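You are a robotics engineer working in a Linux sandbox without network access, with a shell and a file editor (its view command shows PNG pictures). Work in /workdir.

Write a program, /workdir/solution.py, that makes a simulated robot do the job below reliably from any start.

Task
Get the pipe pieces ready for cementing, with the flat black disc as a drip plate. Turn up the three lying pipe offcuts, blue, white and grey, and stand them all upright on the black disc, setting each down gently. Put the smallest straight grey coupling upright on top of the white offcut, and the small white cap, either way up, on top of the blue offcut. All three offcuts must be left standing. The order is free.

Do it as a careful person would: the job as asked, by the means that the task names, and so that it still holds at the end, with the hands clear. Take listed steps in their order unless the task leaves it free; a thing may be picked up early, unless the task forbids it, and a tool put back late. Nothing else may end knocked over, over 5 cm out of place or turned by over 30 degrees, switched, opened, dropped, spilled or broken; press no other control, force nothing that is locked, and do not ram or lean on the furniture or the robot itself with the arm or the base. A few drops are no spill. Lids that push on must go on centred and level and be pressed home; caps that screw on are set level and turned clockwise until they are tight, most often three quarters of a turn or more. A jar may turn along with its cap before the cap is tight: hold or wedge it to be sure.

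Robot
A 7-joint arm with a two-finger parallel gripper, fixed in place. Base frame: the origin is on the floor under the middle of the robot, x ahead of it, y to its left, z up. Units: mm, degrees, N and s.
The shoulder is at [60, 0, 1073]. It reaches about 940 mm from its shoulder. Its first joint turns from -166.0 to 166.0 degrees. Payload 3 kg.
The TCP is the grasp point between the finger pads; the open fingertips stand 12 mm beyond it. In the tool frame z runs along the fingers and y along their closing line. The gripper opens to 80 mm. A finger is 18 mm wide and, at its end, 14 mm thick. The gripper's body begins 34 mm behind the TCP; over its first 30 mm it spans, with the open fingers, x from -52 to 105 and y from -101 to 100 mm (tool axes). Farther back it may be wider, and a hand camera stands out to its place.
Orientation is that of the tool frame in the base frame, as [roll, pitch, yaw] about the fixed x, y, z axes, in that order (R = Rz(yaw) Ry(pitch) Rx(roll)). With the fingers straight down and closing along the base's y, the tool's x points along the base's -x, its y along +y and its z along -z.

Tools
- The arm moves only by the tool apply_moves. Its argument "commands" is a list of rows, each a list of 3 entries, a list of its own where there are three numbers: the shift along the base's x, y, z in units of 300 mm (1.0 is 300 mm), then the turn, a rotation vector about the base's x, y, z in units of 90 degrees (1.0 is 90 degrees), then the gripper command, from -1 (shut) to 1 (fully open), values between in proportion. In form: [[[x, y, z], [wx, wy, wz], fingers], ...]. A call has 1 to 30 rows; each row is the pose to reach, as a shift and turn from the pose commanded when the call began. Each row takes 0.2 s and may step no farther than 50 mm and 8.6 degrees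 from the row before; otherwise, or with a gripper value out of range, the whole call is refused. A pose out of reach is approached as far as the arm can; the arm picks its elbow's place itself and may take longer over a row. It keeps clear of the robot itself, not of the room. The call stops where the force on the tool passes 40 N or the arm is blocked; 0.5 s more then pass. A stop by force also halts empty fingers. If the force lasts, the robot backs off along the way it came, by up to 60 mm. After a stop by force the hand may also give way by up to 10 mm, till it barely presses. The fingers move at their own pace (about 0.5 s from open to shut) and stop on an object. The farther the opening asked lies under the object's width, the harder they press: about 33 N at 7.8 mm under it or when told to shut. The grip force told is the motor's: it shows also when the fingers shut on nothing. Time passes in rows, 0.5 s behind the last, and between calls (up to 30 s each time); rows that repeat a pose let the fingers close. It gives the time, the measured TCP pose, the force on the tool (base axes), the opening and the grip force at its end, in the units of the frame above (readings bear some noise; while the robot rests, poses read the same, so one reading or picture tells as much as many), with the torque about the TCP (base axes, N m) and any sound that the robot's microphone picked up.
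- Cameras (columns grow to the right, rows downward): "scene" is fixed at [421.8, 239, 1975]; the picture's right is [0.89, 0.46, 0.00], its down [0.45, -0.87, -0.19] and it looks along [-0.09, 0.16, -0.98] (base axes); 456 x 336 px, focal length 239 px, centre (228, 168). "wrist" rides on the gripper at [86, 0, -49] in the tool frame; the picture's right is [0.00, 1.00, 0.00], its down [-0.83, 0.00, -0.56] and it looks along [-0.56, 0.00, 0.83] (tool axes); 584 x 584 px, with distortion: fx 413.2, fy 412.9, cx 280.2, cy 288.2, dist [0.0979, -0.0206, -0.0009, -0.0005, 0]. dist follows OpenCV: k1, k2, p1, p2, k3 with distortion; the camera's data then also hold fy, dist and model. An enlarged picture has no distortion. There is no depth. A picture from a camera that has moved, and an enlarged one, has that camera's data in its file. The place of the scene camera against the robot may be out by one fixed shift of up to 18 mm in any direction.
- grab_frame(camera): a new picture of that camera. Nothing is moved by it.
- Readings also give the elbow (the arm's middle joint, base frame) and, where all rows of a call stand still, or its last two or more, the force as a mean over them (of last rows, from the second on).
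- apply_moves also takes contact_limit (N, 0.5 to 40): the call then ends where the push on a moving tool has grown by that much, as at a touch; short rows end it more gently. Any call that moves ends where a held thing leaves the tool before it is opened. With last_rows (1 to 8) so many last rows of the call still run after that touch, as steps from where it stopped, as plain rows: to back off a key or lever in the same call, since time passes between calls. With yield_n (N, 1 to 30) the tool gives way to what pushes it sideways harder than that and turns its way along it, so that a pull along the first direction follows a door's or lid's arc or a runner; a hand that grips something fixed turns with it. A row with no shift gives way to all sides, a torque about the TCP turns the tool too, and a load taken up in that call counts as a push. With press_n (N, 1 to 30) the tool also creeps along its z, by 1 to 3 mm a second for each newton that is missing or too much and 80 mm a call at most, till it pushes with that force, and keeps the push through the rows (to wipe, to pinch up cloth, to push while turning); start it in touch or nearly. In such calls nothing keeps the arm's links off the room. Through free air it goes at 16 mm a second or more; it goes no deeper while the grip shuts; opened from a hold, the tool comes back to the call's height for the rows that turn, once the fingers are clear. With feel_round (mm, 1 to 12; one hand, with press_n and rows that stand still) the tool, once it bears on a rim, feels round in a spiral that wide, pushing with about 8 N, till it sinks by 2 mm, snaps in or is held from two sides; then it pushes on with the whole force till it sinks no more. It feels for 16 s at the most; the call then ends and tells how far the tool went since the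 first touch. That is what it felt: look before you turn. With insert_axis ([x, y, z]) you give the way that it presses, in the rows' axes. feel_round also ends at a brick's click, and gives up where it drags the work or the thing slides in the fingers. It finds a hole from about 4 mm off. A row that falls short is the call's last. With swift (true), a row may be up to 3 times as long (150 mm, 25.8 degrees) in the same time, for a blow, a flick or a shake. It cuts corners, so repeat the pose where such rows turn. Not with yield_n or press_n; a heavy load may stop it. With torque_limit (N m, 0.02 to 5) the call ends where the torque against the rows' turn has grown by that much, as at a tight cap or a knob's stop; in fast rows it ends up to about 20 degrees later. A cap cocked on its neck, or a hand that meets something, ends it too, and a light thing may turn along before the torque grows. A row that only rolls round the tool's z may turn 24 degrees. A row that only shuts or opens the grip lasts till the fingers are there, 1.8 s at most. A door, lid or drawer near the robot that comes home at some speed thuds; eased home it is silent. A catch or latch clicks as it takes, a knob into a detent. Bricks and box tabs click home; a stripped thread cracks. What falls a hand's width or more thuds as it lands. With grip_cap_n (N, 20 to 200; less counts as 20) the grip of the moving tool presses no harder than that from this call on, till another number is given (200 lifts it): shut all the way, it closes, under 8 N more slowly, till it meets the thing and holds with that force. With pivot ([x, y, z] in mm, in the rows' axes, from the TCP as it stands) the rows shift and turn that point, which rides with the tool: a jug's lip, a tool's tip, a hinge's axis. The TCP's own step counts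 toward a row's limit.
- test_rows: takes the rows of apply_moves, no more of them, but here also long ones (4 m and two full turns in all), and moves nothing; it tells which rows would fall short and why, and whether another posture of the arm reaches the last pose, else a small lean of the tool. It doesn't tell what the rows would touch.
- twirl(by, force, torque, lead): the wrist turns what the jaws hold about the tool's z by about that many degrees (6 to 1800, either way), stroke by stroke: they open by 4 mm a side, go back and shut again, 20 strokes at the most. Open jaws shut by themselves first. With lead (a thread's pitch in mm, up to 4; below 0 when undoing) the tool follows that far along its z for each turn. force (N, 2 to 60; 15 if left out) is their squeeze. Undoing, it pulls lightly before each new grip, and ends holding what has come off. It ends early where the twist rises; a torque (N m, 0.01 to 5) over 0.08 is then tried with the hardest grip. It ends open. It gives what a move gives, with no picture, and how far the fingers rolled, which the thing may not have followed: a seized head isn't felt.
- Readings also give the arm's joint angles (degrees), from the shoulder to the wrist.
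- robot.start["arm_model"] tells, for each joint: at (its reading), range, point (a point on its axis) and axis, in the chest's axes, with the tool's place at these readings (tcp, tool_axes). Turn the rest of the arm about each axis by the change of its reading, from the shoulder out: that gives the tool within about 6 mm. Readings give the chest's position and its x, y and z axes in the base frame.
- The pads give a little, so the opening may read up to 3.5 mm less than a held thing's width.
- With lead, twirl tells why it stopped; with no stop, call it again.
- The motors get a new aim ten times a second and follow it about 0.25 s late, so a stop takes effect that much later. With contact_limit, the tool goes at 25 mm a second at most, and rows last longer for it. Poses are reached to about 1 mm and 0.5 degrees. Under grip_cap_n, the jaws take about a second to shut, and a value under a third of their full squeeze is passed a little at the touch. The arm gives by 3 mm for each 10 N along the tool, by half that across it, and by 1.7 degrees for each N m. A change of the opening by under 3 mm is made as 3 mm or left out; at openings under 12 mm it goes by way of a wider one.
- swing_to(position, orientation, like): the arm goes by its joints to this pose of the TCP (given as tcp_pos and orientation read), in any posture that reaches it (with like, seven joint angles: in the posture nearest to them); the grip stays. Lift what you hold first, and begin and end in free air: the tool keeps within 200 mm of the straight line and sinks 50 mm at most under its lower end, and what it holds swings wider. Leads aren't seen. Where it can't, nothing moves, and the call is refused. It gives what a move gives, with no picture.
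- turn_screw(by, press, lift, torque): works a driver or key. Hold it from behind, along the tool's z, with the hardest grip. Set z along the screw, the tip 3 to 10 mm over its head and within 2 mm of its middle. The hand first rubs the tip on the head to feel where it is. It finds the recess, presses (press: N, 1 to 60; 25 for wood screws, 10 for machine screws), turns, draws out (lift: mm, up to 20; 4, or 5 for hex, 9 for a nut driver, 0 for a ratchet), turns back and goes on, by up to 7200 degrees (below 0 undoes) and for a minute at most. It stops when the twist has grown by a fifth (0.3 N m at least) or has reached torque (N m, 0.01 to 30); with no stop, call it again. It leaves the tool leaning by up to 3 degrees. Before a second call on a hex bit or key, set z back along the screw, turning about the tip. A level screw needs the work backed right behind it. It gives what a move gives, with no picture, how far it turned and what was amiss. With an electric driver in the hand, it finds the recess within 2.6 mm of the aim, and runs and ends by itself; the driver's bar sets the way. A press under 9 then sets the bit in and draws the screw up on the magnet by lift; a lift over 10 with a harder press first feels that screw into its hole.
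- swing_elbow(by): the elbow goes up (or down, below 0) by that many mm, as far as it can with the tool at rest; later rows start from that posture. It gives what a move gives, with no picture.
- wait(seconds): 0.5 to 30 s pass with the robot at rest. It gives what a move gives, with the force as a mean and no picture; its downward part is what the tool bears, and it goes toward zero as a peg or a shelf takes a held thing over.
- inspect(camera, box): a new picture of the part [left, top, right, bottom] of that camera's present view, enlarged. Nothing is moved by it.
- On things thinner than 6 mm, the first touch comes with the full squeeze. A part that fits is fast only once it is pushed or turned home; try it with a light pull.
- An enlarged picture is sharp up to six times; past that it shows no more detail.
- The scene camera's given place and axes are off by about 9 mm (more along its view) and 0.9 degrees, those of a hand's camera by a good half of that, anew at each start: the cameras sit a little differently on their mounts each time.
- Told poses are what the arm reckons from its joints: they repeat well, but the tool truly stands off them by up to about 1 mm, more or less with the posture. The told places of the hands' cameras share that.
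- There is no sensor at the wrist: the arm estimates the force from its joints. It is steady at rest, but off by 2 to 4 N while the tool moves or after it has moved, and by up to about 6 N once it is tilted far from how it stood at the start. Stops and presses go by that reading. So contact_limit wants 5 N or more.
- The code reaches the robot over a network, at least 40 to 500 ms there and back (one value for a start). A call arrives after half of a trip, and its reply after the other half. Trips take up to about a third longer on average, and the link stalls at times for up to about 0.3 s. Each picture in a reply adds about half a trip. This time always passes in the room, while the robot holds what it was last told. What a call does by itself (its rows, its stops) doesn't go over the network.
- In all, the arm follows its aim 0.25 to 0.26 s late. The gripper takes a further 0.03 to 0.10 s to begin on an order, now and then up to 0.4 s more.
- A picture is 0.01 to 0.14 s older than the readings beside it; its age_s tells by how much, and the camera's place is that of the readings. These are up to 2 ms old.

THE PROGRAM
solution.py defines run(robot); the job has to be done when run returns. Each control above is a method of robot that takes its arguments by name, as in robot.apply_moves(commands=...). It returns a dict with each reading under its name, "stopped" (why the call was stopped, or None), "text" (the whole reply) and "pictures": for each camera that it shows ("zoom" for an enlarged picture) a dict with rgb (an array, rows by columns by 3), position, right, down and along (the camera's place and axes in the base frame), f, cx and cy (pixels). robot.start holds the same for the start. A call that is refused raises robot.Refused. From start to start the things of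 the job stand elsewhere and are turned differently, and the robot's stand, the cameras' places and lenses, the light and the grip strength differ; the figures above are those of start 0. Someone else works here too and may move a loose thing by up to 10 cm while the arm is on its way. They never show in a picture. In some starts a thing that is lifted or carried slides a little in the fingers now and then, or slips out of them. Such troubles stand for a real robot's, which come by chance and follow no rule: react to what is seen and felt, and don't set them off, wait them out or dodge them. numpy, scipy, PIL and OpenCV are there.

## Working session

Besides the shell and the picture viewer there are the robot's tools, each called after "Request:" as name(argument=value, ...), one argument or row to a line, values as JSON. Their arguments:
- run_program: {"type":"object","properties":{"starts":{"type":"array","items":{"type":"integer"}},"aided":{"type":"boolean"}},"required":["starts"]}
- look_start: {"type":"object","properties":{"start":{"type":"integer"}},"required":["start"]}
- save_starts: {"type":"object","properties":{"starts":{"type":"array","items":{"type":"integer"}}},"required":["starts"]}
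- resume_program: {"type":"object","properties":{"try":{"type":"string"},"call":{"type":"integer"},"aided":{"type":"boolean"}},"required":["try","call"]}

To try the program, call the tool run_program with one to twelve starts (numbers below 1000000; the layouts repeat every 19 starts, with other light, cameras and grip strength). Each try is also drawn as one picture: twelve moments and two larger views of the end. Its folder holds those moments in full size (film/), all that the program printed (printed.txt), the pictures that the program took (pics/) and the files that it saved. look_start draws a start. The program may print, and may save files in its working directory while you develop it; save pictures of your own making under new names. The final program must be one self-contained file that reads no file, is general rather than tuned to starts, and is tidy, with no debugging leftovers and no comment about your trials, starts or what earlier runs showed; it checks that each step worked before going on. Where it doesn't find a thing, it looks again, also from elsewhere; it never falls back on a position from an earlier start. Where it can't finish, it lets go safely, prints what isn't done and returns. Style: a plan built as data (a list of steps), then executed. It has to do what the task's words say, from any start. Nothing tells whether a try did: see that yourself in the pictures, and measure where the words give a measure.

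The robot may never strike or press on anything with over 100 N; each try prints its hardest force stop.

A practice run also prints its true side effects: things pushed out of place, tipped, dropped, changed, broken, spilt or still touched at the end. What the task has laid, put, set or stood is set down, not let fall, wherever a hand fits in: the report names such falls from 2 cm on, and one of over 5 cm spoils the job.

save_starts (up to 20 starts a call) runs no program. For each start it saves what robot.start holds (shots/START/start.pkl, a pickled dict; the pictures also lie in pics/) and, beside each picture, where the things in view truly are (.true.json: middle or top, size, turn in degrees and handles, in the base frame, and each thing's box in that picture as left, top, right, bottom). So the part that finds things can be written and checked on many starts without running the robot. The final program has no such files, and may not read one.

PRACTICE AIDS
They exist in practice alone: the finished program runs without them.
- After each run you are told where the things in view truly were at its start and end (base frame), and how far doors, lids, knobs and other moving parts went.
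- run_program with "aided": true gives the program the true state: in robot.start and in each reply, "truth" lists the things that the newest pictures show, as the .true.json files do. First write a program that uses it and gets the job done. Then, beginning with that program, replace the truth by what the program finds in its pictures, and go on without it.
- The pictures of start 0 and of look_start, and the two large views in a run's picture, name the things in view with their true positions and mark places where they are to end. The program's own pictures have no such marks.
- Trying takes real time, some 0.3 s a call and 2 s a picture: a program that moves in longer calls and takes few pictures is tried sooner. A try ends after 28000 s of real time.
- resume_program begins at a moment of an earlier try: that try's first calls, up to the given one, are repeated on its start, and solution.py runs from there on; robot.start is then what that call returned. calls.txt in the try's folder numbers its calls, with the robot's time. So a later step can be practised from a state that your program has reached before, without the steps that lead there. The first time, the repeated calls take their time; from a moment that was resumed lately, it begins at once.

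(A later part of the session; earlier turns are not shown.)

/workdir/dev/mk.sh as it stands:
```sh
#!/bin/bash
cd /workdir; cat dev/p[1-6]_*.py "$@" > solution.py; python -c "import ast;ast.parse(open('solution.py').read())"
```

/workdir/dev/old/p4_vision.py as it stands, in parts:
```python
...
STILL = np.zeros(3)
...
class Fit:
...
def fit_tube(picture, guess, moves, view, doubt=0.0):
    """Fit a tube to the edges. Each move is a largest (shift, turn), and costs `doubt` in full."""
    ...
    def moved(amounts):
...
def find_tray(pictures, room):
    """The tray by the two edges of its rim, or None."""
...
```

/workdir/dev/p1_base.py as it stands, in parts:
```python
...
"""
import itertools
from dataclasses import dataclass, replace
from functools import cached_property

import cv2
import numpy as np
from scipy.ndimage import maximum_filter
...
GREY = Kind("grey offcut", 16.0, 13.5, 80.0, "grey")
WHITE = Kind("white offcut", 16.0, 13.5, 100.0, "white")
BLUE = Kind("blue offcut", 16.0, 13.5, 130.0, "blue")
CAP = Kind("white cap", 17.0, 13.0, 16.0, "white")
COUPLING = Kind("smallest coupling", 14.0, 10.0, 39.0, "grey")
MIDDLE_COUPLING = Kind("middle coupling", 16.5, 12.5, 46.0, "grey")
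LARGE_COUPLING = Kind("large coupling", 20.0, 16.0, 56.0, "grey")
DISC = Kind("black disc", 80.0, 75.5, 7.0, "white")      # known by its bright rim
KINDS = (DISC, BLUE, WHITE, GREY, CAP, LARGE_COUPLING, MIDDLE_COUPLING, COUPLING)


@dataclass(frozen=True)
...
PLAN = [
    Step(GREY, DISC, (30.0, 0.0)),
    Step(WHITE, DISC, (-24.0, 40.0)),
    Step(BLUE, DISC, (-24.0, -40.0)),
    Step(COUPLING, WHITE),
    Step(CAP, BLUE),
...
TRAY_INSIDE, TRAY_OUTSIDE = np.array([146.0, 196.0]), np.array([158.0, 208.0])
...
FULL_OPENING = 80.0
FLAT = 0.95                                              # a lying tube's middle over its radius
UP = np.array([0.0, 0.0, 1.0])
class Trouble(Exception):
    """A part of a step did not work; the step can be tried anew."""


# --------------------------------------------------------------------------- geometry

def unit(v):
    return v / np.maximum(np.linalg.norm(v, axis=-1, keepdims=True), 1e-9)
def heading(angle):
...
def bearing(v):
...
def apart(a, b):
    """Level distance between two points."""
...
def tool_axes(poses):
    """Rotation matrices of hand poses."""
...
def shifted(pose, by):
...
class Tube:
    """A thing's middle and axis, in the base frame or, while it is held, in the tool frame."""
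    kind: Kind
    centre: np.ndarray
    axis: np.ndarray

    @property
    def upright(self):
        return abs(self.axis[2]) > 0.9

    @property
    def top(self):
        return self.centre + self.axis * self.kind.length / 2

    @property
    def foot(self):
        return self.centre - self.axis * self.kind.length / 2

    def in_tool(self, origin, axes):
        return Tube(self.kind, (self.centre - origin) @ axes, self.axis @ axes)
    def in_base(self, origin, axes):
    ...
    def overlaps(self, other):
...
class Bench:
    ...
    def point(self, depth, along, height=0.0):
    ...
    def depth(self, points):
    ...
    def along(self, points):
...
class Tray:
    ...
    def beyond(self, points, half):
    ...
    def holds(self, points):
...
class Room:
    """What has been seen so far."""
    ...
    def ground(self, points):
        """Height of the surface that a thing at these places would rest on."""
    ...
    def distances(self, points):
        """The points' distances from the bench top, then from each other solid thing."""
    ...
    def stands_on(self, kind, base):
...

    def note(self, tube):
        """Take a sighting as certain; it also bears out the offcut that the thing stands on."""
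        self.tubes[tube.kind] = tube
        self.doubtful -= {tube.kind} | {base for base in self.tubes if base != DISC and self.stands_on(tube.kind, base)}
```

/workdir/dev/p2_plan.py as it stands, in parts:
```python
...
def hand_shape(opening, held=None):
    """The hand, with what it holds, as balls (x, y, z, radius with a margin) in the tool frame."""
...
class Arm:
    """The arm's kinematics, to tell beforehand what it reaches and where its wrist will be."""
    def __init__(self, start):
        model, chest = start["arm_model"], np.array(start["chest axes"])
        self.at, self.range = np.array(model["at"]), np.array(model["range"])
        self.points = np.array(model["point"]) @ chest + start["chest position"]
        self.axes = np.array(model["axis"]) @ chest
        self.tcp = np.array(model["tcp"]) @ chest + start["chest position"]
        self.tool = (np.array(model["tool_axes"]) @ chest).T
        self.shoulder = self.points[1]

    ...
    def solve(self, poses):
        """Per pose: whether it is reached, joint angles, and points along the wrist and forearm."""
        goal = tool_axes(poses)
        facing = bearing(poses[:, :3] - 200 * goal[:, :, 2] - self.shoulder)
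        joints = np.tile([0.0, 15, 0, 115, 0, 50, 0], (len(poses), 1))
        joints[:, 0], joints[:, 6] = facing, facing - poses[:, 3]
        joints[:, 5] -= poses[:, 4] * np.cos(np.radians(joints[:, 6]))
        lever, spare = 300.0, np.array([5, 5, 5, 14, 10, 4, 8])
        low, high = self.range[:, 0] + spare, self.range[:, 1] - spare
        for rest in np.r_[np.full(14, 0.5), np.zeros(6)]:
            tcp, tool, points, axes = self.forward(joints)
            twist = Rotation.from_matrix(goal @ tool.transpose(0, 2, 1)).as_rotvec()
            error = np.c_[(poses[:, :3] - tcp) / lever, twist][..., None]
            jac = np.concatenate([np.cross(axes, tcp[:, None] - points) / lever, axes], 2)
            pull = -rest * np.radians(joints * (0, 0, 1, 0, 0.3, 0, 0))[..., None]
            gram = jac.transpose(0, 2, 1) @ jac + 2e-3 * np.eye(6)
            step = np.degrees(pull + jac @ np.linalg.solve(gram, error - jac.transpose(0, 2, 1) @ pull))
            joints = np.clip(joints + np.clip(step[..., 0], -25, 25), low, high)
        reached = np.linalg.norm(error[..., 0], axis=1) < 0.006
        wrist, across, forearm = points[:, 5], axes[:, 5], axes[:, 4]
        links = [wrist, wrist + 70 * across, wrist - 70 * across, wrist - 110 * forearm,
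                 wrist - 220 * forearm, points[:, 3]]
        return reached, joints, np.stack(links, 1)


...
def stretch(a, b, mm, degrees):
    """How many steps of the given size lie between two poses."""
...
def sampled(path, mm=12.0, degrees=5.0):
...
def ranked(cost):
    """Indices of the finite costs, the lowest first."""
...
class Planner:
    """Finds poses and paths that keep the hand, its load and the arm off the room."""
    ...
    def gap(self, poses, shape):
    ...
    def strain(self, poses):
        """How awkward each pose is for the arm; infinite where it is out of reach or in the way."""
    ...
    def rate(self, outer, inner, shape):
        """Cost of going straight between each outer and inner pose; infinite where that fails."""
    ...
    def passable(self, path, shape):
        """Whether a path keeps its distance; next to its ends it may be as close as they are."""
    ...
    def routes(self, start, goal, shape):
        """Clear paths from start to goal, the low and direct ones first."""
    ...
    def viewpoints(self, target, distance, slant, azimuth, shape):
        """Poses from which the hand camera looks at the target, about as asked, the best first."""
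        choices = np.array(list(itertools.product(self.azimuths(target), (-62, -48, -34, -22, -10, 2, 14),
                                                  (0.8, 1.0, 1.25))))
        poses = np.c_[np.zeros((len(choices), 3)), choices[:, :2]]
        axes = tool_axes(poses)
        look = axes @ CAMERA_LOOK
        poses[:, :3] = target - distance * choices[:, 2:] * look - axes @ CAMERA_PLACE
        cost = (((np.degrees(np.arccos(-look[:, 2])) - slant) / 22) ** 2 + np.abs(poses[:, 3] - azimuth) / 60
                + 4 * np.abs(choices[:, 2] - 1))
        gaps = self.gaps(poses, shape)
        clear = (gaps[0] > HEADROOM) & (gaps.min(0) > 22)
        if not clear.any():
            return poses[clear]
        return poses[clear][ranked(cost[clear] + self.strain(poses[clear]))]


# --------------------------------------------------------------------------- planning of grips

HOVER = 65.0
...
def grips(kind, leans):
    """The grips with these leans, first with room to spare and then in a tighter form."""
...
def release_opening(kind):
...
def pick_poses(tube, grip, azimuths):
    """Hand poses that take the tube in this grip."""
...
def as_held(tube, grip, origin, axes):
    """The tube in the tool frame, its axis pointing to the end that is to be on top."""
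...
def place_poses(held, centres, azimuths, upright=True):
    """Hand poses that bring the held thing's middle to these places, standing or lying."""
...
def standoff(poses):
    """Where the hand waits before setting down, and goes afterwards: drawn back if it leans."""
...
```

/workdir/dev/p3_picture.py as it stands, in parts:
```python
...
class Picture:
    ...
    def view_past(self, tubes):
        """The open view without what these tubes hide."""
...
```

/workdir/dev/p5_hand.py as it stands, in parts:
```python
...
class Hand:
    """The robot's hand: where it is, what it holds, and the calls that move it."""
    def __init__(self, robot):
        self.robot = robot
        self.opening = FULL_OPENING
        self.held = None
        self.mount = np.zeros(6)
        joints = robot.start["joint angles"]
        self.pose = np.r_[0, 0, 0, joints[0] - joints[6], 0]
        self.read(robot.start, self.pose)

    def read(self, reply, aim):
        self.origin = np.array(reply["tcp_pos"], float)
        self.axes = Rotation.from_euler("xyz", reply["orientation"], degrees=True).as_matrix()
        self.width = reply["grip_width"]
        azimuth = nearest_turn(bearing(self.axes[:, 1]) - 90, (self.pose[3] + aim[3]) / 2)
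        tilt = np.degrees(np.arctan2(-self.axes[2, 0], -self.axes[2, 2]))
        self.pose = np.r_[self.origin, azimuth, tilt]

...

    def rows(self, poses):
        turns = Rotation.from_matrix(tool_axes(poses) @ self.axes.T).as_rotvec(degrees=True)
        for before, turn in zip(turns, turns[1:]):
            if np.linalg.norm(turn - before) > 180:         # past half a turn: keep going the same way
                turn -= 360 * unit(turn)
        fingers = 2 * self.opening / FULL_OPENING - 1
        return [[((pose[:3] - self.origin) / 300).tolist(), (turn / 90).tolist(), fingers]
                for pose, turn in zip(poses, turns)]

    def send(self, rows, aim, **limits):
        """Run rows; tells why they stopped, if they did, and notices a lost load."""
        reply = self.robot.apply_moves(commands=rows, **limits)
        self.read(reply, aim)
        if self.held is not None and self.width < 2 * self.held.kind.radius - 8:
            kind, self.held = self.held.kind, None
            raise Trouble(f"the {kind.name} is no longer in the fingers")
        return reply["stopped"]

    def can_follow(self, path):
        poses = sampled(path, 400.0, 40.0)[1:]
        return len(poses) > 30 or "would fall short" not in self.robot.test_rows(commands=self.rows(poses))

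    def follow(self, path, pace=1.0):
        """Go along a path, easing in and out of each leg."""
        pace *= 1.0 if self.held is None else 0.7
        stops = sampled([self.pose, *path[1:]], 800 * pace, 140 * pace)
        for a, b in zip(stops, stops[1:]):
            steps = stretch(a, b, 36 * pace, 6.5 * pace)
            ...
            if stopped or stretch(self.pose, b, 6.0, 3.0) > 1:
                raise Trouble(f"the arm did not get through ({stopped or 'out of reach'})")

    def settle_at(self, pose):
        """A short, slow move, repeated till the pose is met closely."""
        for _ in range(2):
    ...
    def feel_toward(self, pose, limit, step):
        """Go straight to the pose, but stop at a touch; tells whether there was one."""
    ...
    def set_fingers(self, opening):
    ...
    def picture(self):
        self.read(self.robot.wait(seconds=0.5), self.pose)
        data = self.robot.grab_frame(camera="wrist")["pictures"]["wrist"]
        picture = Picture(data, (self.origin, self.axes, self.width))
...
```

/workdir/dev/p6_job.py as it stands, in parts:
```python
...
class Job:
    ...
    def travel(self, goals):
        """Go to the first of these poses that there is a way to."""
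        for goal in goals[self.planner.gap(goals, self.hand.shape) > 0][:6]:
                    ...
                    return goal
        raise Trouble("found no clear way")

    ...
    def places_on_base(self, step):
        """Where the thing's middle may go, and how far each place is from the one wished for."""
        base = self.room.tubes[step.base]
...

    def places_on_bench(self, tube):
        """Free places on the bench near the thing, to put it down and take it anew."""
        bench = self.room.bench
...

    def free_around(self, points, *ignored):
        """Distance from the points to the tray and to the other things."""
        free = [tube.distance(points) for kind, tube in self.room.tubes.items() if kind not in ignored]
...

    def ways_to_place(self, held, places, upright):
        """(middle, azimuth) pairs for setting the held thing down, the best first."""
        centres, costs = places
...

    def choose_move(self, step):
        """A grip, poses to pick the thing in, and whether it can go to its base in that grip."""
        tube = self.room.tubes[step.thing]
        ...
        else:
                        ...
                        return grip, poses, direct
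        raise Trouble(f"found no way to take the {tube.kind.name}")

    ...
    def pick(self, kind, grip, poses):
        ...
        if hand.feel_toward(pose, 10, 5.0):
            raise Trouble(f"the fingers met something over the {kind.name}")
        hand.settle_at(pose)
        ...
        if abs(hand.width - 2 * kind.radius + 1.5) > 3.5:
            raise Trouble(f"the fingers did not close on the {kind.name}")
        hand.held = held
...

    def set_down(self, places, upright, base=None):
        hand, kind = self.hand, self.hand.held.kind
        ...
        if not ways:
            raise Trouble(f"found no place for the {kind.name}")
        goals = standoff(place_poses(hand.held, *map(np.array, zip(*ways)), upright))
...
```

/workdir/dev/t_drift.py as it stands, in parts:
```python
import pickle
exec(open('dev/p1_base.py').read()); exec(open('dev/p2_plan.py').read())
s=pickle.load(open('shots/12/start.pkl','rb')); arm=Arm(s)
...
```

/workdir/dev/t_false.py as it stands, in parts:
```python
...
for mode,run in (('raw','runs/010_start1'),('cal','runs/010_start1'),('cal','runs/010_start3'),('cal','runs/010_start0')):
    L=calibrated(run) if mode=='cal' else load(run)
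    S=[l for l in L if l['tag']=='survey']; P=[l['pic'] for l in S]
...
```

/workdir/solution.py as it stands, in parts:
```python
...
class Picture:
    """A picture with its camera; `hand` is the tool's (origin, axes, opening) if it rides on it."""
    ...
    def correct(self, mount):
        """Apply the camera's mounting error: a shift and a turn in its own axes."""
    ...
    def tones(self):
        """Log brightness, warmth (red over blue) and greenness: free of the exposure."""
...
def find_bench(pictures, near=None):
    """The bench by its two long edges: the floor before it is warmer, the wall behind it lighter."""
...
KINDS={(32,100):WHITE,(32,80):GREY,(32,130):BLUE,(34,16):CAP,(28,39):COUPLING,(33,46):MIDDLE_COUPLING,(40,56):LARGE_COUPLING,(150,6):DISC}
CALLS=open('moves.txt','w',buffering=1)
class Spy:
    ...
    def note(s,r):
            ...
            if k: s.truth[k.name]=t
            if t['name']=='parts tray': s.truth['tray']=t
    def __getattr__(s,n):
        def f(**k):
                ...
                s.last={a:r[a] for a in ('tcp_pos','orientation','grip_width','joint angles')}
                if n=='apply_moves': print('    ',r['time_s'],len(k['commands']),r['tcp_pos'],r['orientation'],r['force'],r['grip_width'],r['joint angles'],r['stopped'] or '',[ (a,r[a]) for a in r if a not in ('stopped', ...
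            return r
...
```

View /workdir/pics/sheet.png

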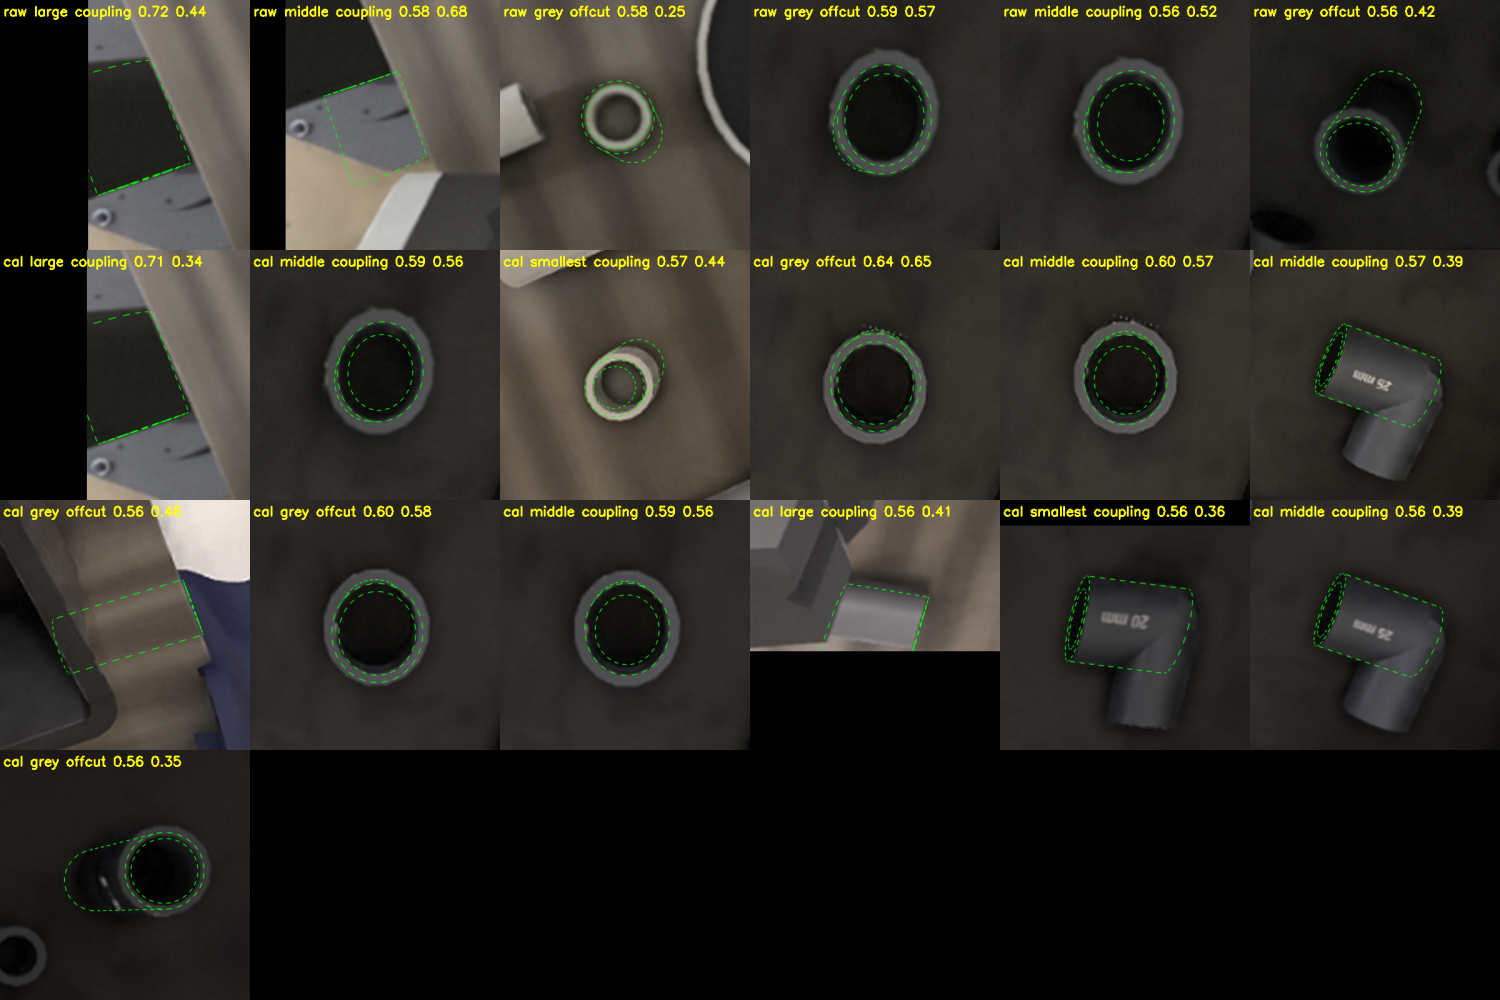

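```bash
cd /workdir && python - <<'E'
def sub(path, old, new, count=1):
    s=open(path).read()
    assert s.count(old)>=1, (path, old)
    open(path,'w').write(s.replace(old,new,count))
p='dev/p4_vision.py'
sub(p,'''    return {"blue": warmth < -1.2, "white": paleness > -0.15, "grey": warmth > -1.2 and paleness < 0.2}[tube.kind.colour]
''','''    return {"blue": warmth < -1.2, "white": paleness > -0.15,
            "grey": -1.2 < warmth < 0.17 and paleness < 0.2}[tube.kind.colour]
''')
sub(p,'''    """Whether the face that the tube turns to the camera has the colour of its kind."""
''','''    """Whether the face that the tube turns to the camera has the colour of its kind."""
    if tube.kind == DISC:
        return True
''')
sub(p,'''                 if fit.good and not any(fit.tube.overlaps(tube) for tube in hiding)
                 and (kind == DISC or has_its_colour(picture, fit.tube, view, room.warmth))]''','''                 if fit.good and room.bench.depth(fit.tube.centre) > 0
                 and not any(fit.tube.overlaps(tube) for tube in hiding)
                 and has_its_colour(picture, fit.tube, view, room.warmth)]''')
p='dev/p2_plan.py'
sub(p,'''        if not clear.any():
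            return poses[clear]
        return poses[clear][ranked(cost[clear] + self.strain(poses[clear]))]
''','''        if not clear.any():
            return poses[clear]
        sight_lines = target - look[clear, None] * np.arange(35.0, 0.8 * distance, 6)[:, None]
        hidden = self.room.distances(sight_lines).min((0, 2)) < 8
        return poses[clear][ranked(cost[clear] + 3 * hidden + self.strain(poses[clear]))]
''')
p='dev/p5_hand.py'
sub(p,'''        self.held = None
        self.mount''','''        self.held = None                # in the tool frame
        self.dropped = None             # in the base frame, as it left the fingers
        self.mount''')
sub(p,'''        self.width = reply["grip_width"]
''','''        self.width, self.joints = reply["grip_width"], np.array(reply["joint angles"])
''')
sub(p,'''    def rows(self, poses):''','''    @property
    def load(self):
        """What is held, as a list of tubes in the base frame."""
        return [] if self.held is None else [self.held.in_base(self.origin, self.axes)]

    def rows(self, poses):''')
sub(p,'''    def send(self, rows, aim, **limits):
        """Run rows; tells why they stopped, if they did, and notices a lost load."""
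        reply = self.robot.apply_moves(commands=rows, **limits)
        self.read(reply, aim)
        if self.held is not None and self.width < 2 * self.held.kind.radius - 8:
            kind, self.held = self.held.kind, None
            raise Trouble(f"the {kind.name} is no longer in the fingers")
        return reply["stopped"]
''','''    def call(self, control, aim, **arguments):
        """Use a control; tells why it stopped, if it did, and notices a lost load."""
        try:
            reply = control(**arguments)
        except self.robot.Refused as refusal:
            raise Trouble(f"the robot refused a move ({refusal})") from refusal
        self.read(reply, aim)
        if self.held is not None and self.width < 2 * self.held.kind.radius - 8:
            (self.dropped,), self.held = self.load, None
            raise Trouble(f"the {self.dropped.kind.name} is no longer in the fingers")
        return reply["stopped"]

    def send(self, rows, aim, **limits):
        return self.call(self.robot.apply_moves, aim, commands=rows, **limits)

    def raise_elbow(self):
        """Undo the elbow's sideways drift, as the planned arm has it on top."""
        if abs(self.joints[2]) > 18:
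            self.call(self.robot.swing_elbow, self.pose, by=300)
''')
sub(p,'''        stops = sampled([self.pose, *path[1:]], 800 * pace, 140 * pace)
''','''        stops = sampled([self.pose, *path[1:]], 800 * pace, 100.0)
''')
sub(p,'''                raise Trouble(f"the arm did not get through ({stopped or 'out of reach'})")
''','''                raise Trouble(f"the arm did not get through ({stopped or 'out of reach'})")
            if steps > 4:
                self.raise_elbow()
''')
sub(p,'''        self.read(self.robot.wait(seconds=0.5), self.pose)
''','''        self.call(self.robot.wait, self.pose, seconds=0.5)
''')
E
cat > dev/p6_scout.py <<'E'
# --------------------------------------------------------------------------- finding things

CLOSE, WIDE = 250.0, 420.0                               # distances to look from
SURVEY_STOPS = (-420.0, -140.0, 140.0, 420.0)            # along the bench
CALIBRATION_VIEWS = ((260, 0, -60), (150, 34, -60), (150, 0, 50), (150, 34, 150))    # distance, slant, azimuth


class Scout:
    """Takes the hand through the room, and keeps up with what its camera shows there."""

    def __init__(self, robot):
        self.hand = Hand(robot)
        first = [Picture(data) for data in robot.start["pictures"].values()]
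        self.room = Room(replace(find_bench(first), doubt=60.0))
        self.planner = Planner(Arm(robot.start), self.room)

    def travel(self, goals):
        """Go to the first of these poses that there is a way to."""
        hand = self.hand
        for goal in goals[self.planner.gap(goals, hand.shape) > 0][:8]:
            for path in itertools.islice(self.planner.routes(hand.pose, goal, hand.shape), 4):
                if hand.can_follow(path):
                    hand.follow(path)
                    return goal
        raise Trouble("found no clear way")

    def look_at(self, target, distance, slant=0.0, azimuth=None):
        hand = self.hand
        shape = hand_shape(FULL_OPENING) if hand.held is None else hand.shape
        self.travel(self.planner.viewpoints(target, distance, slant, hand.pose[3] if azimuth is None else azimuth, shape))
        if hand.held is None:
            hand.set_fingers(FULL_OPENING)
        return hand.picture()

    def look_closely(self, tube, azimuth=None):
        if tube.upright and tube.kind != DISC:
            return self.look_at(tube.top, CLOSE, 22.0, azimuth)
        return self.look_at(tube.centre, CLOSE + tube.kind.radius, 0.0, azimuth)

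    def another_azimuth(self, target):
        choices = self.planner.azimuths(target)[2:-3]
        return self.planner.random.choice(choices[np.abs(choices - self.hand.pose[3]) > 60])

    def survey(self):
        """Map the bench, the tray and the things, and measure how the hand camera is mounted."""
        room = self.room
        pictures = [self.look_at(room.bench.point(250.0, along), WIDE) for along in SURVEY_STOPS]
        room.warmth = np.median([np.median(picture.tones[..., 1][picture.open_view > 0]) for picture in pictures])
        self.map_furniture(pictures, 25.0)
        room.tubes = assign(candidates(pictures, (CAP, WHITE), room))
        self.find(CAP)
        self.calibrate(room.tubes[CAP])
        for picture in pictures:
            picture.correct(self.hand.mount)
        self.map_furniture(pictures, 0.0)
        fits = candidates(pictures, KINDS, room, [room.tubes[CAP]])
        room.tubes = assign(fits) | {CAP: room.tubes[CAP]}
        room.lookalikes = [fit.tube for fit in fits if room.tray.holds(fit.tube.centre) and not fit.tube.upright
                           and COUPLING in room.tubes and room.tubes[COUPLING].upright
                           and not fit.tube.overlaps(room.tubes[COUPLING])]
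        places = room.bench.along(np.array([room.tray.centre] + [tube.centre for tube in room.tubes.values()]))
        room.span = places.min(), places.max()

    def map_furniture(self, pictures, doubt):
        room = self.room
        room.bench = replace(find_bench(pictures, room.bench), doubt=doubt + 10)
        tray = find_tray(pictures, room)
        if tray is None:
            raise Trouble("the tray was not found")
        room.tray = replace(tray, doubt=doubt / 2)

    def calibrate(self, tube):
        """Find the camera's mounting error from how one thing seems to shift between views."""
        ahead, height, sightings = bearing(tube.centre - self.planner.arm.shoulder), tube.centre[2], []
        for distance, slant, turn in CALIBRATION_VIEWS:
            picture = self.look_at(tube.centre, distance, slant, ahead + turn)
            fit = fit_tube(picture, tube, [(18 * way, STILL) for way in np.eye(3)], picture.open_view)
            sightings.append((picture, (fit.tube.centre - picture.origin) @ picture.axes))
            mount, centre, misfit = solve_mount(sightings, height)
            if not fit.good or misfit > 4:
                raise Trouble("the views for the camera's calibration disagree")
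            self.hand.mount, tube = mount, replace(tube, centre=centre)
        self.room.note(replace(tube, centre=np.r_[centre[:2], height]))

    def certain_tubes(self):
        room = self.room
        return [tube for kind, tube in room.tubes.items() if kind not in room.doubtful | {DISC}] + self.hand.load

    def sight(self, picture, tube, reach, strict=False):
        """Whether the picture shows the thing within `reach` of this place; if so, it is noted there."""
        def nearness(other):
            return -np.linalg.norm(other.centre - picture.origin)

        view = picture.view_past([other for other in self.certain_tubes() if other.kind != tube.kind
                                  and (tube.kind == DISC or nearness(other) > nearness(tube))])
        fit = refit(picture, tube, reach, view)
        seen = fit.good
        if strict:
            seen = (fit.clear and has_its_colour(picture, fit.tube, view, self.room.warmth)
                    and not self.room.is_lookalike(fit.tube))
        if seen:
            self.room.note(fit.tube)
        return seen

    def views_for(self, kind):
        """Pictures of where the thing was last, of its surroundings, and then of the whole bench."""
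        room, last = self.room, self.room.tubes.get(kind)
        looks = []
        if last is not None:
            looks += [lambda: self.look_closely(last),
                      lambda: self.look_closely(last, self.another_azimuth(last.centre)),
                      lambda: self.look_at(last.centre, WIDE, 0.0, self.another_azimuth(last.centre))]
        places = room.bench.point(np.array([[130.0], [380.0]]), np.arange(-600.0, 501, 220)).reshape(-1, 3)
        near = self.hand.origin if last is None else last.centre
        looks += [partial(self.look_at, place, 0.8 * WIDE) for place in sorted(places, key=partial(apart, near))]
        for look in looks:
            try:
                yield look()
            except Unreachable:
                continue

    def find(self, kind):
        """Get a close look at the thing, searching ever wider if it is not where it was."""
        room, rejected = self.room, []
        room.doubtful.add(kind)
        for picture in self.views_for(kind):
            for other in TOP_DOWN:
                if other in room.doubtful and other in room.tubes:
                    self.sight(picture, room.tubes[other], 20 if other == kind else 6, strict=True)
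            if kind not in room.doubtful:
                return
            fits = candidates([picture], room.doubtful, room, self.certain_tubes())
            tube = assign([fit for fit in fits if not room.is_lookalike(fit.tube) and not any(
                fit.tube.kind == kind and fit.tube.overlaps(other) for other in rejected)]).get(kind)
            if tube is not None:
                room.tubes[kind] = tube
                for _ in range(2):
                    if self.sight(self.look_closely(tube, self.another_azimuth(tube.centre)), tube, 20, strict=True):
                        return
                rejected.append(tube)
        raise Trouble(f"the {kind.name} was not found")


E
cat > dev/p7_job.py <<'E'
# --------------------------------------------------------------------------- doing the job

MOST_MISHAPS = 8                                         # for any one step


class Job(Scout):
    """Works through a plan, always from what the room is seen to be like."""

    def __init__(self, robot, plan):
        super().__init__(robot)
        self.plan = plan
        self.mishaps = Counter()
        self.failed_picks = []

    # ---- choosing how to take a thing and where to put it

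    def places_on_base(self, step):
        """Where the thing's middle may go, and how far each place is from the one wished for."""
        base = self.room.tubes[step.base]
        turns = np.arange(-180.0, 180.0, 15.0) if any(step.spot) else np.zeros(1)
        ahead = bearing(base.centre - self.planner.arm.shoulder) + turns
        feet = base.top + step.spot[0] * heading(ahead) + step.spot[1] * heading(ahead + 90)
        free = self.free_around(feet + 12 * UP, step.thing, step.base) > (40 if any(step.spot) else 0)
        return feet[free] + UP * step.thing.length / 2, np.abs(turns[free]) / 15

    def places_on_bench(self, tube, upright):
        """Free places on the bench near the thing, to put it down and take it anew."""
        room = self.room
        feet = room.bench.point(np.arange(110.0, 340, 45)[:, None], np.arange(*room.span, 40)).reshape(-1, 3)
        free = self.free_around(feet + 3 * UP, tube.kind) - (0 if upright else tube.kind.length / 2)
        reach = np.linalg.norm((feet - self.planner.arm.shoulder)[:, :2], axis=1)
        cost = (np.linalg.norm((feet - tube.centre)[:, :2], axis=1) / 200 + np.abs(reach - 600) / 200
                + np.maximum(120 - free, 0) / 15)
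        best = ranked(np.where(free > 45, cost, np.inf))[:12]
        return feet[best] + UP * (tube.kind.length / 2 if upright else tube.kind.radius * FLAT), cost[best]

    def free_around(self, points, *ignored):
        """Distance from the points to the tray and to the other things."""
        free = [tube.distance(points) for kind, tube in self.room.tubes.items() if kind not in ignored]
        return np.min(free + [self.room.tray.beyond(points, TRAY_OUTSIDE)], axis=0)

    def ways_to_place(self, held, places, upright):
        """(middle, azimuth) pairs for setting the held thing down, the best first."""
        ways = [(centre, azimuth, cost) for centre, cost in zip(*places) for azimuth in self.planner.azimuths(centre)]
        if not ways:
            return []
        centres, azimuths, costs = map(np.array, zip(*ways))
        poses = place_poses(held, centres, azimuths, upright)
        costs = costs + self.planner.rate(standoff(poses), poses, hand_shape(release_opening(held.kind)))
        return [(centres[i], azimuths[i]) for i in ranked(costs)]

    def ways_to_pick(self, tube, grip):
        """Poses for taking the thing in this grip, the best first; those that failed twice are left out."""
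        poses = pick_poses(tube, grip, self.planner.azimuths(tube.centre, 7.5))
        if not len(poses):
            return poses
        failures = np.array([sum(stretch(pose, failed, 15, 15) < 1 for failed in self.failed_picks) for pose in poses])
        cost = self.planner.rate(poses + (0, 0, HOVER, 0, 0), poses, hand_shape(grip.opening))
        cost += np.where(failures < 2, failures, np.inf) + np.abs(poses[:, 3] - self.hand.pose[3]) / 1000
        return poses[ranked(cost)]

    def choose_move(self, step):
        """A grip, poses to pick the thing in, and whether it can go to its base in that grip."""
        tube = self.room.tubes[step.thing]
        if not tube.upright:
            leans = (42, 46, 38, 52, 58), (-60,), (90, 75, 60)
        elif step.base == DISC:
            leans = (35, 45, 20), (-35,), (0, -20, 20, -40)
        elif self.room.tray.holds(tube.centre):
            leans = (-15, 8, 0), (), (8, 0, 16, -15)
        else:
            leans = (-38, -30, -45), (-15, 8, 0), (8, 0, 16, -15, -30)
        for direct, choices in zip((True, True, False), leans):
            for grip in grips(tube.kind, choices):
                poses = self.ways_to_pick(tube, grip)
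                if len(poses):
                    held = as_held(tube, grip, poses[0, :3], tool_axes(poses[0]))
                    places = self.places_on_base(step) if direct else self.places_on_bench(tube, tube.upright)
                    del self.room.tubes[step.thing]
                    ways = self.ways_to_place(held, places, direct or tube.upright)
                    self.room.tubes[step.thing] = tube
                    if ways:
                        return grip, poses, direct
        raise Trouble(f"found no way to take the {tube.kind.name}")

    # ---- picking and placing

    def pick(self, kind, grip, poses):
        hand, room = self.hand, self.room
        self.failed_picks.append(poses[0])
        hand.set_fingers(grip.opening)
        hover = self.travel(poses + (0, 0, HOVER, 0, 0))
        if not self.sight(hand.picture(), room.tubes[kind], 8):
            raise Trouble(f"the {kind.name} is not under the hand")
        tube = room.tubes[kind]
        poses = pick_poses(tube, grip, hover[3] + np.array([-20.0, 0.0, 20.0]))
        pose = poses[np.abs(poses[:, 3] - hover[3]).argmin()]
        hand.settle_at(shifted(pose, 0.7 * HOVER * UP))
        if not hand.feel_toward(pose, 10, 5.0):
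            hand.settle_at(pose)
        elif hand.pose[2] < pose[2] + 8:                    # the fingertips are on the ground already
            hand.settle_at(shifted(hand.pose, 2 * UP))
        else:
            raise Trouble(f"the fingers met something over the {kind.name}")
        held = as_held(tube, grip, hand.origin, hand.axes)
        hand.set_fingers(0.0)
        if abs(hand.width - 2 * kind.radius + 1.0) > 3.0:
            hand.set_fingers(grip.opening)
            raise Trouble(f"the fingers did not close on the {kind.name}")
        hand.held = held
        del room.tubes[kind]
        self.failed_picks.pop()
        hand.follow([hand.pose, shifted(pose, 25 * UP)], 0.6)

    def measure_load(self, picture):
        fit = fit_load(picture, self.hand.held)
        if fit.support > 0.4:
            self.hand.held = replace(fit.tube, centre=fit.tube.centre * (1, 0, 1))

    def set_down(self, places, upright, base=None):
        """Carry the held thing to one of the places, lower it till it touches, and let go."""
        hand, room, kind = self.hand, self.room, self.hand.held.kind
        self.measure_load(hand.picture())
        ways = self.ways_to_place(hand.held, places, upright)
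        if not ways:
            raise Unreachable(f"found no place for the {kind.name}")
        goals = standoff(place_poses(hand.held, *map(np.array, zip(*ways)), upright))
        centre, azimuth = ways[np.abs(goals - self.travel(goals)).sum(1).argmin()]
        picture = hand.picture()
        if base is not None:
            before = room.tubes[base]
            if not self.sight(picture, before, 6):
                room.doubtful.add(base)
                raise Trouble(f"the {base.name} is not under the {kind.name}")
            centre = centre + room.tubes[base].centre - before.centre
        for height in (13.0, 6.0):
            self.measure_load(picture)
            (pose,) = place_poses(hand.held, [centre], [azimuth], upright)
            if self.planner.gap(pose[None], hand_shape(release_opening(kind)))[0] < -3:
                raise Trouble(f"the {kind.name} has slid too far in the fingers")
            hand.settle_at(shifted(pose, height * UP))
            picture = hand.picture() if height > 10 else None
        if not hand.feel_toward(shifted(pose, -10 * UP), 5, 0.8):
            hand.follow([hand.pose, shifted(pose, 25 * UP)], 0.5)
            raise Trouble(f"the {kind.name} met nothing to stand on")
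        room.tubes[kind] = Tube(kind, centre, UP if upright else unit(hand.load[0].axis * (1, 1, 0)))
        room.doubtful.add(kind)
        hand.held = None
        hand.set_fingers(release_opening(kind))
        hand.follow([hand.pose, standoff(hand.pose)], 0.5)
        self.sight(hand.picture(), room.tubes[kind], 5, strict=True)

    def put_aside(self):
        """Set the held thing on the bench, standing or lying, whichever is nearer to how it is held."""
        (tube,) = self.hand.load
        steep = abs(tube.axis[2]) > 0.7 or tube.kind.length < 50 and abs(tube.axis[2]) > 0.3
        try:
            self.set_down(self.places_on_bench(tube, steep), steep)
        except Unreachable:
            self.set_down(self.places_on_bench(tube, not steep), not steep)

    # ---- working through the plan

    def is_done(self, step):
        return self.room.stands_on(step.thing, step.base) and self.is_ready(step.base)

    def is_ready(self, base):
        return all(self.is_done(step) for step in self.plan if step.thing == base)

    def next_step(self):
        """The first step that is open and can be tried; one that keeps failing lets the others go first."""
        steps = [step for step in self.plan if not self.is_done(step) and self.is_ready(step.base)
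                 and self.mishaps[step.thing] < MOST_MISHAPS]
        return min(steps, key=lambda step: self.mishaps[step.thing] // 3, default=None)

    def do(self, step):
        hand = self.hand
        if step.base not in self.room.tubes:
            self.find(step.base)
        if hand.held is None:
            self.find(step.thing)
            if self.is_done(step):
                return
            grip, poses, direct = self.choose_move(step)
            self.pick(step.thing, grip, poses)
            if not direct:
                self.mishaps[step.thing] += 0.5
                return self.put_aside()
        try:
            self.set_down(self.places_on_base(step), True, step.base)
        except Unreachable:
            self.mishaps[step.thing] += 1
            self.put_aside()

    def recover(self):
        """After a mishap: back away, and doubt whatever may have been knocked."""
        hand, room = self.hand, self.room
        if hand.dropped is not None:
            kind, place = hand.dropped.kind, hand.dropped.centre
            place = np.r_[place[:2], room.ground(place) + FLAT * kind.radius]
            room.tubes[kind], hand.dropped = Tube(kind, place, heading(hand.pose[3])), None
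        room.doubtful |= {kind for kind, tube in room.tubes.items()
                          if kind in TOP_DOWN and apart(tube.centre, hand.origin) < 150}
        for away in (shifted(hand.pose, 40 * UP), standoff(hand.pose)):
            if self.planner.passable([hand.pose, away], hand.shape):
                with suppress(Trouble):
                    hand.follow([hand.pose, away], 0.5)
                break

    def attempt(self, subject, action, *arguments):
        """Run one piece of work; a mishap is told, counted against its subject and recovered from."""
        try:
            action(*arguments)
            return True
        except Trouble as trouble:
            print(f"Trying again: {trouble}.")
            self.mishaps[subject] += 1
            self.recover()
            return False

    def work(self):
        hand, room = self.hand, self.room
        if not any(self.attempt(None, self.survey) for _ in range(4)):
            return
        reviewed = False
        for _ in range(MOST_MISHAPS * 12):
            in_doubt = [kind for kind in TOP_DOWN if kind in room.doubtful and self.mishaps[kind] < MOST_MISHAPS]
            step = self.next_step()
            if in_doubt:
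                self.attempt(in_doubt[0], self.find, in_doubt[0])
            elif hand.held is not None and (step is None or step.thing != hand.held.kind):
                self.attempt(hand.held.kind, self.put_aside)
            elif step is not None:
                self.attempt(step.thing, self.do, step)
                reviewed = False
            elif not reviewed:
                room.doubtful |= set(TOP_DOWN)
                reviewed = True
            else:
                return

    def let_go(self):
        """Lower whatever is still held onto what is below, open the fingers and lift the hand."""
        hand = self.hand
        if hand.held is not None:
            kind = hand.held.kind
            while hand.pose[2] > self.room.bench.top and not hand.feel_toward(shifted(hand.pose, -40 * UP), 6, 2.0):
                pass
            hand.held = None
            hand.set_fingers(release_opening(kind))
            hand.follow([hand.pose, standoff(hand.pose)], 0.5)


def run(robot):
    job = Job(robot, PLAN)
    try:
        job.work()
    finally:
        with suppress(Trouble):
            job.let_go()
    for step in PLAN:
        if not job.is_done(step) or step.thing in job.room.doubtful:
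            print(f"Not done: the {step.thing.name} is not seen standing on the {step.base.name}.")
E
git init -q . 2>/dev/null; mv dev/p6_job.py dev/old/p6_job_v1.py; rm -rf .git
python - <<'E'
def sub(path, old, new, count=1):
    s=open(path).read()
    assert s.count(old)>=1, (path, old)
    open(path,'w').write(s.replace(old,new,count))
p='/workdir/dev/p1_base.py'
sub(p,'''import itertools
from dataclasses import dataclass, replace
from functools import cached_property
''','''import itertools
from collections import Counter
from contextlib import suppress
from dataclasses import dataclass, replace
from functools import cached_property, partial
''')
sub(p,'''MIDDLE_COUPLING, COUPLING)
''','''MIDDLE_COUPLING, COUPLING)
TOP_DOWN = (CAP, COUPLING, BLUE, WHITE, GREY, DISC)      # the job's things, the uppermost first
''')
sub(p,'''    """A part of a step did not work; the step can be tried anew."""
''','''    """A part of a step did not work; the step can be tried anew."""


class Unreachable(Trouble):
    """No clear way was found, and nothing has been moved."""
''')
sub(p,'''    def note(self, tube):''','''    def is_lookalike(self, tube):
        return (tube.kind == COUPLING and not tube.upright
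                and any(apart(tube.centre, other.centre) < 16 for other in self.lookalikes))

    def note(self, tube):''')
sub('/workdir/dev/p6_scout.py','raise Trouble("found no clear way")','raise Unreachable("found no clear way")')
E
sed -i 's/p\[1-6\]/p[1-7]/' dev/mk.sh
cat > dev/spy.py <<'E'


# ---- development hook: logs only, the job never sees the truth
import pickle, time, traceback
_NAMES={(32,100):WHITE,(32,80):GREY,(32,130):BLUE,(34,16):CAP,(28,39):COUPLING,(33,46):MIDDLE_COUPLING,(40,56):LARGE_COUPLING,(150,6):DISC}
CALLS=open('moves.txt','w',buffering=1)
def say(*a): print(*a,file=CALLS)
def pk(t): return (t.kind.name,t.centre,t.axis)
class Spy:
    def __init__(s,robot): s.r=robot; s.start=robot.start; s.Refused=robot.Refused; s.truth={}; s.note(robot.start); s.log=[]; s.tag=[]; s.t=0
    def note(s,r):
        for t in r.get('truth',[]):
            k='size' in t and _NAMES.get((int(t['size'][0]),int(t['size'][2])))
            if k:
                o=s.truth.get(k.name); h=getattr(s,'__dict__').get('job') and s.job.hand.held
                if o and np.linalg.norm(np.array(o['centre'])-t['centre'])>4 and not (h and h.kind==k): say('  TRUTH moved',k.name,o['centre'],'->',t['centre'],t['tilt'])
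                s.truth[k.name]=t
            if t['name']=='parts tray':
                o=s.truth.get('tray')
                if o and np.linalg.norm(np.array(o['centre'])-t['centre'])>4: say('  TRUTH moved tray',o['centre'],'->',t['centre'])
                s.truth['tray']=t
    def __getattr__(s,n):
        def f(**k):
            r=getattr(s.r,n)(**k)
            if n=='test_rows':
                if 'would fall short' in r: say('   TEST',r['text'][:300].replace('\n',' '))
                return r
            s.note(r)
            if n=='grab_frame':
                j=s.job; say(f'  PIC {len(s.log)}','/'.join(s.tag))
                s.log.append(dict(data=r['pictures']['wrist'],last=s.last,truth=dict(s.truth),held=j.hand.held and pk(j.hand.held),tag='/'.join(s.tag),mount=j.hand.mount,
                                  room=dict(tubes=[pk(t) for t in j.room.tubes.values()],doubtful=[k.name for k in j.room.doubtful],bench=j.room.bench.__dict__,tray=j.room.tray and j.room.tray.__dict__,warmth=j.room.warmth),sights=[]))
            else:
                s.last={a:r[a] for a in ('tcp_pos','orientation','grip_width','joint angles')}; s.t=r['time_s']
                if n!='wait': say('    ',r['time_s'],len(k['commands']) if 'commands' in k else n,r['tcp_pos'],r['orientation'],r['force'],r['grip_width'],np.round(r['joint angles']).astype(int).tolist(),r['stopped'] or '',[(a,r[a]) for a in r if a not in ('stopped','text','time_s','tcp_pos','orientation','force','ft_torque','grip_width','grip_force','joint angles','elbow',"joints allow a turn about the tool's z of",'chest position','chest axes','truth','pictures','mean force')] or '')
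            return r
        return f
def _tagged(name):
    inner=getattr(Job,name)
    def f(s,*a,**k):
        spy=s.hand.robot; label=name+''.join(' '+x.name for x in a if isinstance(x,Kind))+''.join(' '+x.thing.name for x in a if isinstance(x,Step))
        spy.tag.append(label); say('>',spy.t,'/'.join(spy.tag))
        try:
            r=inner(s,*a,**k)
            if name=='choose_move': say('  MOVE',r[0],r[1][0].round(),r[2])
            if name=='calibrate': say('  MOUNT',s.hand.mount.round(2))
            if name=='survey': say('  ROOM',s.room.bench,s.room.tray,{k.name:t.centre.round(1).tolist() for k,t in s.room.tubes.items()},len(s.room.lookalikes),s.room.span,s.room.warmth)
            return r
        except Trouble as e:
            say('  TROUBLE',e); raise
        finally: spy.tag.pop()
    setattr(Job,name,f)
for _n in ('survey','calibrate','find','choose_move','pick','set_down','put_aside','recover'): _tagged(_n)
_refit,_fit_load,_solve,_sight,_colour=refit,fit_load,solve_mount,Job.sight,has_its_colour
LAST={}
def refit(*a): LAST['fit']=_refit(*a); LAST['col']=None; return LAST['fit']
def has_its_colour(*a): LAST['col']=bool(_colour(*a)); return LAST['col']
def _err(tube):
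    t=SPY.truth.get(tube.kind.name)
    return '' if t is None else f"err {(tube.centre-t['centre']).round(1)} tilt {np.degrees(np.arccos(tube.axis[2])):.0f}/{t['tilt']}"
def sight(s,picture,tube,reach,strict=False):
    r=_sight(s,picture,tube,reach,strict); f=LAST['fit']; SPY.log[-1]['sights'].append(pk(f.tube))
    say(f"  SIGHT {tube.kind.name} {'strict' if strict else 'loose'} {'YES' if r else 'no'} s={f.support:.2f} e={f.ends:.2f} sh={f.share:.2f} col={LAST['col']} shift={(f.tube.centre-tube.centre).round(1)}",_err(f.tube)); return r
Job.sight=sight
def fit_load(picture,held):
    f=_fit_load(picture,held); b=f.tube.in_base(*picture.hand[:2]); SPY.log[-1]['sights'].append(pk(b))
    say(f"  LOAD {held.kind.name} s={f.support:.2f} change={(f.tube.centre-held.centre).round(1)} {np.degrees(np.arccos(min(1,f.tube.axis@held.axis))):.1f}",_err(b)); return f
def solve_mount(*a):
    r=_solve(*a); say('  SOLVE',r[0].round(2),r[1].round(1),round(r[2],2)); return r
_run=run
def run(robot):
    global SPY
    SPY=spy=Spy(robot); init=Job.__init__
    def keep(s,*a): spy.job=s; s.hand=Hand(spy); init(s,*a)
    Job.__init__=keep
    try: _run(spy)
    finally:
        say('END',spy.t); print('robot time',spy.t,'pictures',len(spy.log)); pickle.dump(spy.log,open('log.pkl','wb'))
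E
dev/mk.sh dev/spy.py; python -m pyflakes solution.py 2>/dev/null | head
```

```text
(no output)
```

Request:
run_program(
  starts=[1,3],
  aided=true,
)

```text
start 1: the program ran to its end; ended at 889 s after 573 calls; force stops 0; side effects: none; picture: runs/011_start1/film.png
truly, at the start (base frame, mm): pipe offcut middle [438.0, 354.0, 875.0], turned -45.0 degrees; reactor disc middle [617.0, 482.0, 863.0], turned 40.0 degrees; pipe coupling middle [163.0, 729.0, 884.0], turned -136.0 degrees; pipe offcut middle [566.0, 241.0, 875.0], turned -45.0 degrees; pipe offcut middle [668.0, 103.0, 875.0], turned -45.0 degrees; end cap middle [518.0, 403.0, 868.0], turned -21.0 degrees
truly, at the end (base frame, mm): pipe offcut middle [574.0, 497.0, 917.0], turned -31.0 degrees; reactor disc middle [617.0, 482.0, 863.0], turned 40.0 degrees; pipe coupling middle [576.0, 497.0, 987.0], turned 156.0 degrees; pipe offcut middle [638.0, 501.0, 907.0], turned -49.0 degrees; pipe offcut middle [624.0, 438.0, 932.0], turned 53.0 degrees; end cap middle [623.0, 440.0, 1005.0], turned -24.0 degrees; flare nut middle [767.0, 541.0, 1214.0], turned 101.0 degrees; small parts bin middle [767.0, 541.0, 1230.0], turned -135.0 degrees; cable gland middle [689.0, 619.0, 1219.0], turned 168.0 degrees; small parts bin middle [689.0, 619.0, 1230.0], turned -135.0 degrees; thread tape middle [845.0, 463.0, 1212.0], turned -19.0 degrees; small parts bin middle [845.0, 463.0, 1230.0], turned -135.0 degrees; thread tape middle [534.0, 774.0, 1182.0], turned 169.0 degrees; small parts bin middle [534.0, 774.0, 1200.0], turned -135.0 degrees; pipe elbow middle [382.0, 659.0, 883.0], turned -122.0 degrees
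Trying again: the black disc is not under the white offcut.
Trying again: the black disc is not under the blue offcut.
Trying again: the black disc is not under the blue offcut.
Trying again: the black disc was not found.
Trying again: the black disc is not under the blue offcut.
robot time 888.3 pictures 109

start 3: the program ran to its end; ended at 1389 s after 889 calls; force stops 0; side effects: none; picture: runs/011_start3/film.png
truly, at the start (base frame, mm): pipe offcut middle [438.0, 283.0, 875.0], turned -45.0 degrees; reactor disc middle [893.0, 218.0, 863.0], turned -66.0 degrees; pipe coupling middle [163.0, 659.0, 884.0], turned -136.0 degrees; pipe offcut middle [566.0, 170.0, 875.0], turned -45.0 degrees; pipe offcut middle [668.0, 32.0, 875.0], turned -45.0 degrees; end cap middle [480.0, 207.0, 868.0], turned -140.0 degrees
truly, at the end (base frame, mm): pipe offcut middle [861.0, 251.0, 917.0], turned -72.0 degrees; reactor disc middle [893.0, 218.0, 863.0], turned -66.0 degrees; pipe coupling middle [180.0, 736.0, 884.0], turned -137.0 degrees; pipe offcut middle [914.0, 199.0, 907.0], turned 118.0 degrees; pipe offcut middle [695.0, 17.0, 875.0], turned 91.0 degrees; end cap middle [480.0, 207.0, 868.0], turned -140.0 degrees; thread tape middle [845.0, 392.0, 1212.0], turned -19.0 degrees; small parts bin middle [845.0, 392.0, 1230.0], turned -135.0 degrees; flare nut middle [767.0, 470.0, 1214.0], turned 101.0 degrees; small parts bin middle [767.0, 470.0, 1230.0], turned -135.0 degrees; cable gland middle [689.0, 548.0, 1219.0], turned 168.0 degrees; small parts bin middle [689.0, 548.0, 1230.0], turned -135.0 degrees
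Trying again: the black disc is not under the grey offcut.
Trying again: the black disc is not under the grey offcut.
Trying again: the black disc is not under the grey offcut.
Trying again: the black disc is not under the blue offcut.
Trying again: the black disc is not under the blue offcut.
Trying again: the black disc is not under the blue offcut.
Trying again: the fingers did not close on the smallest coupling.
Trying again: found no way to take the smallest coupling.
Trying again: found no way to take the smallest coupling.
solution.py:1469: RuntimeWarning: invalid value encountered in arccos
  return '' if t is None else f"err {(tube.centre-t['centre']).round(1)} tilt {np.degrees(np.arccos(tube.axis[2])):.0f}/{t['tilt']}"
Trying again: found no way to take the smallest coupling.
Trying again: found no way to take the smallest coupling.
Trying again: found no way to take the smallest coupling.
Trying again: found no way to take the smallest coupling.
Trying again: found no way to take the smallest coupling.
solution.py:738: RuntimeWarning: invalid value encountered in divide
  share = weight * seen / weight.sum()
Not done: the blue offcut is not seen standing on the black disc.
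Not done: the smallest coupling is not seen standing on the white offcut.
Not done: the white cap is not seen standing on the blue offcut.
robot time 1388.5 pictures 162
```

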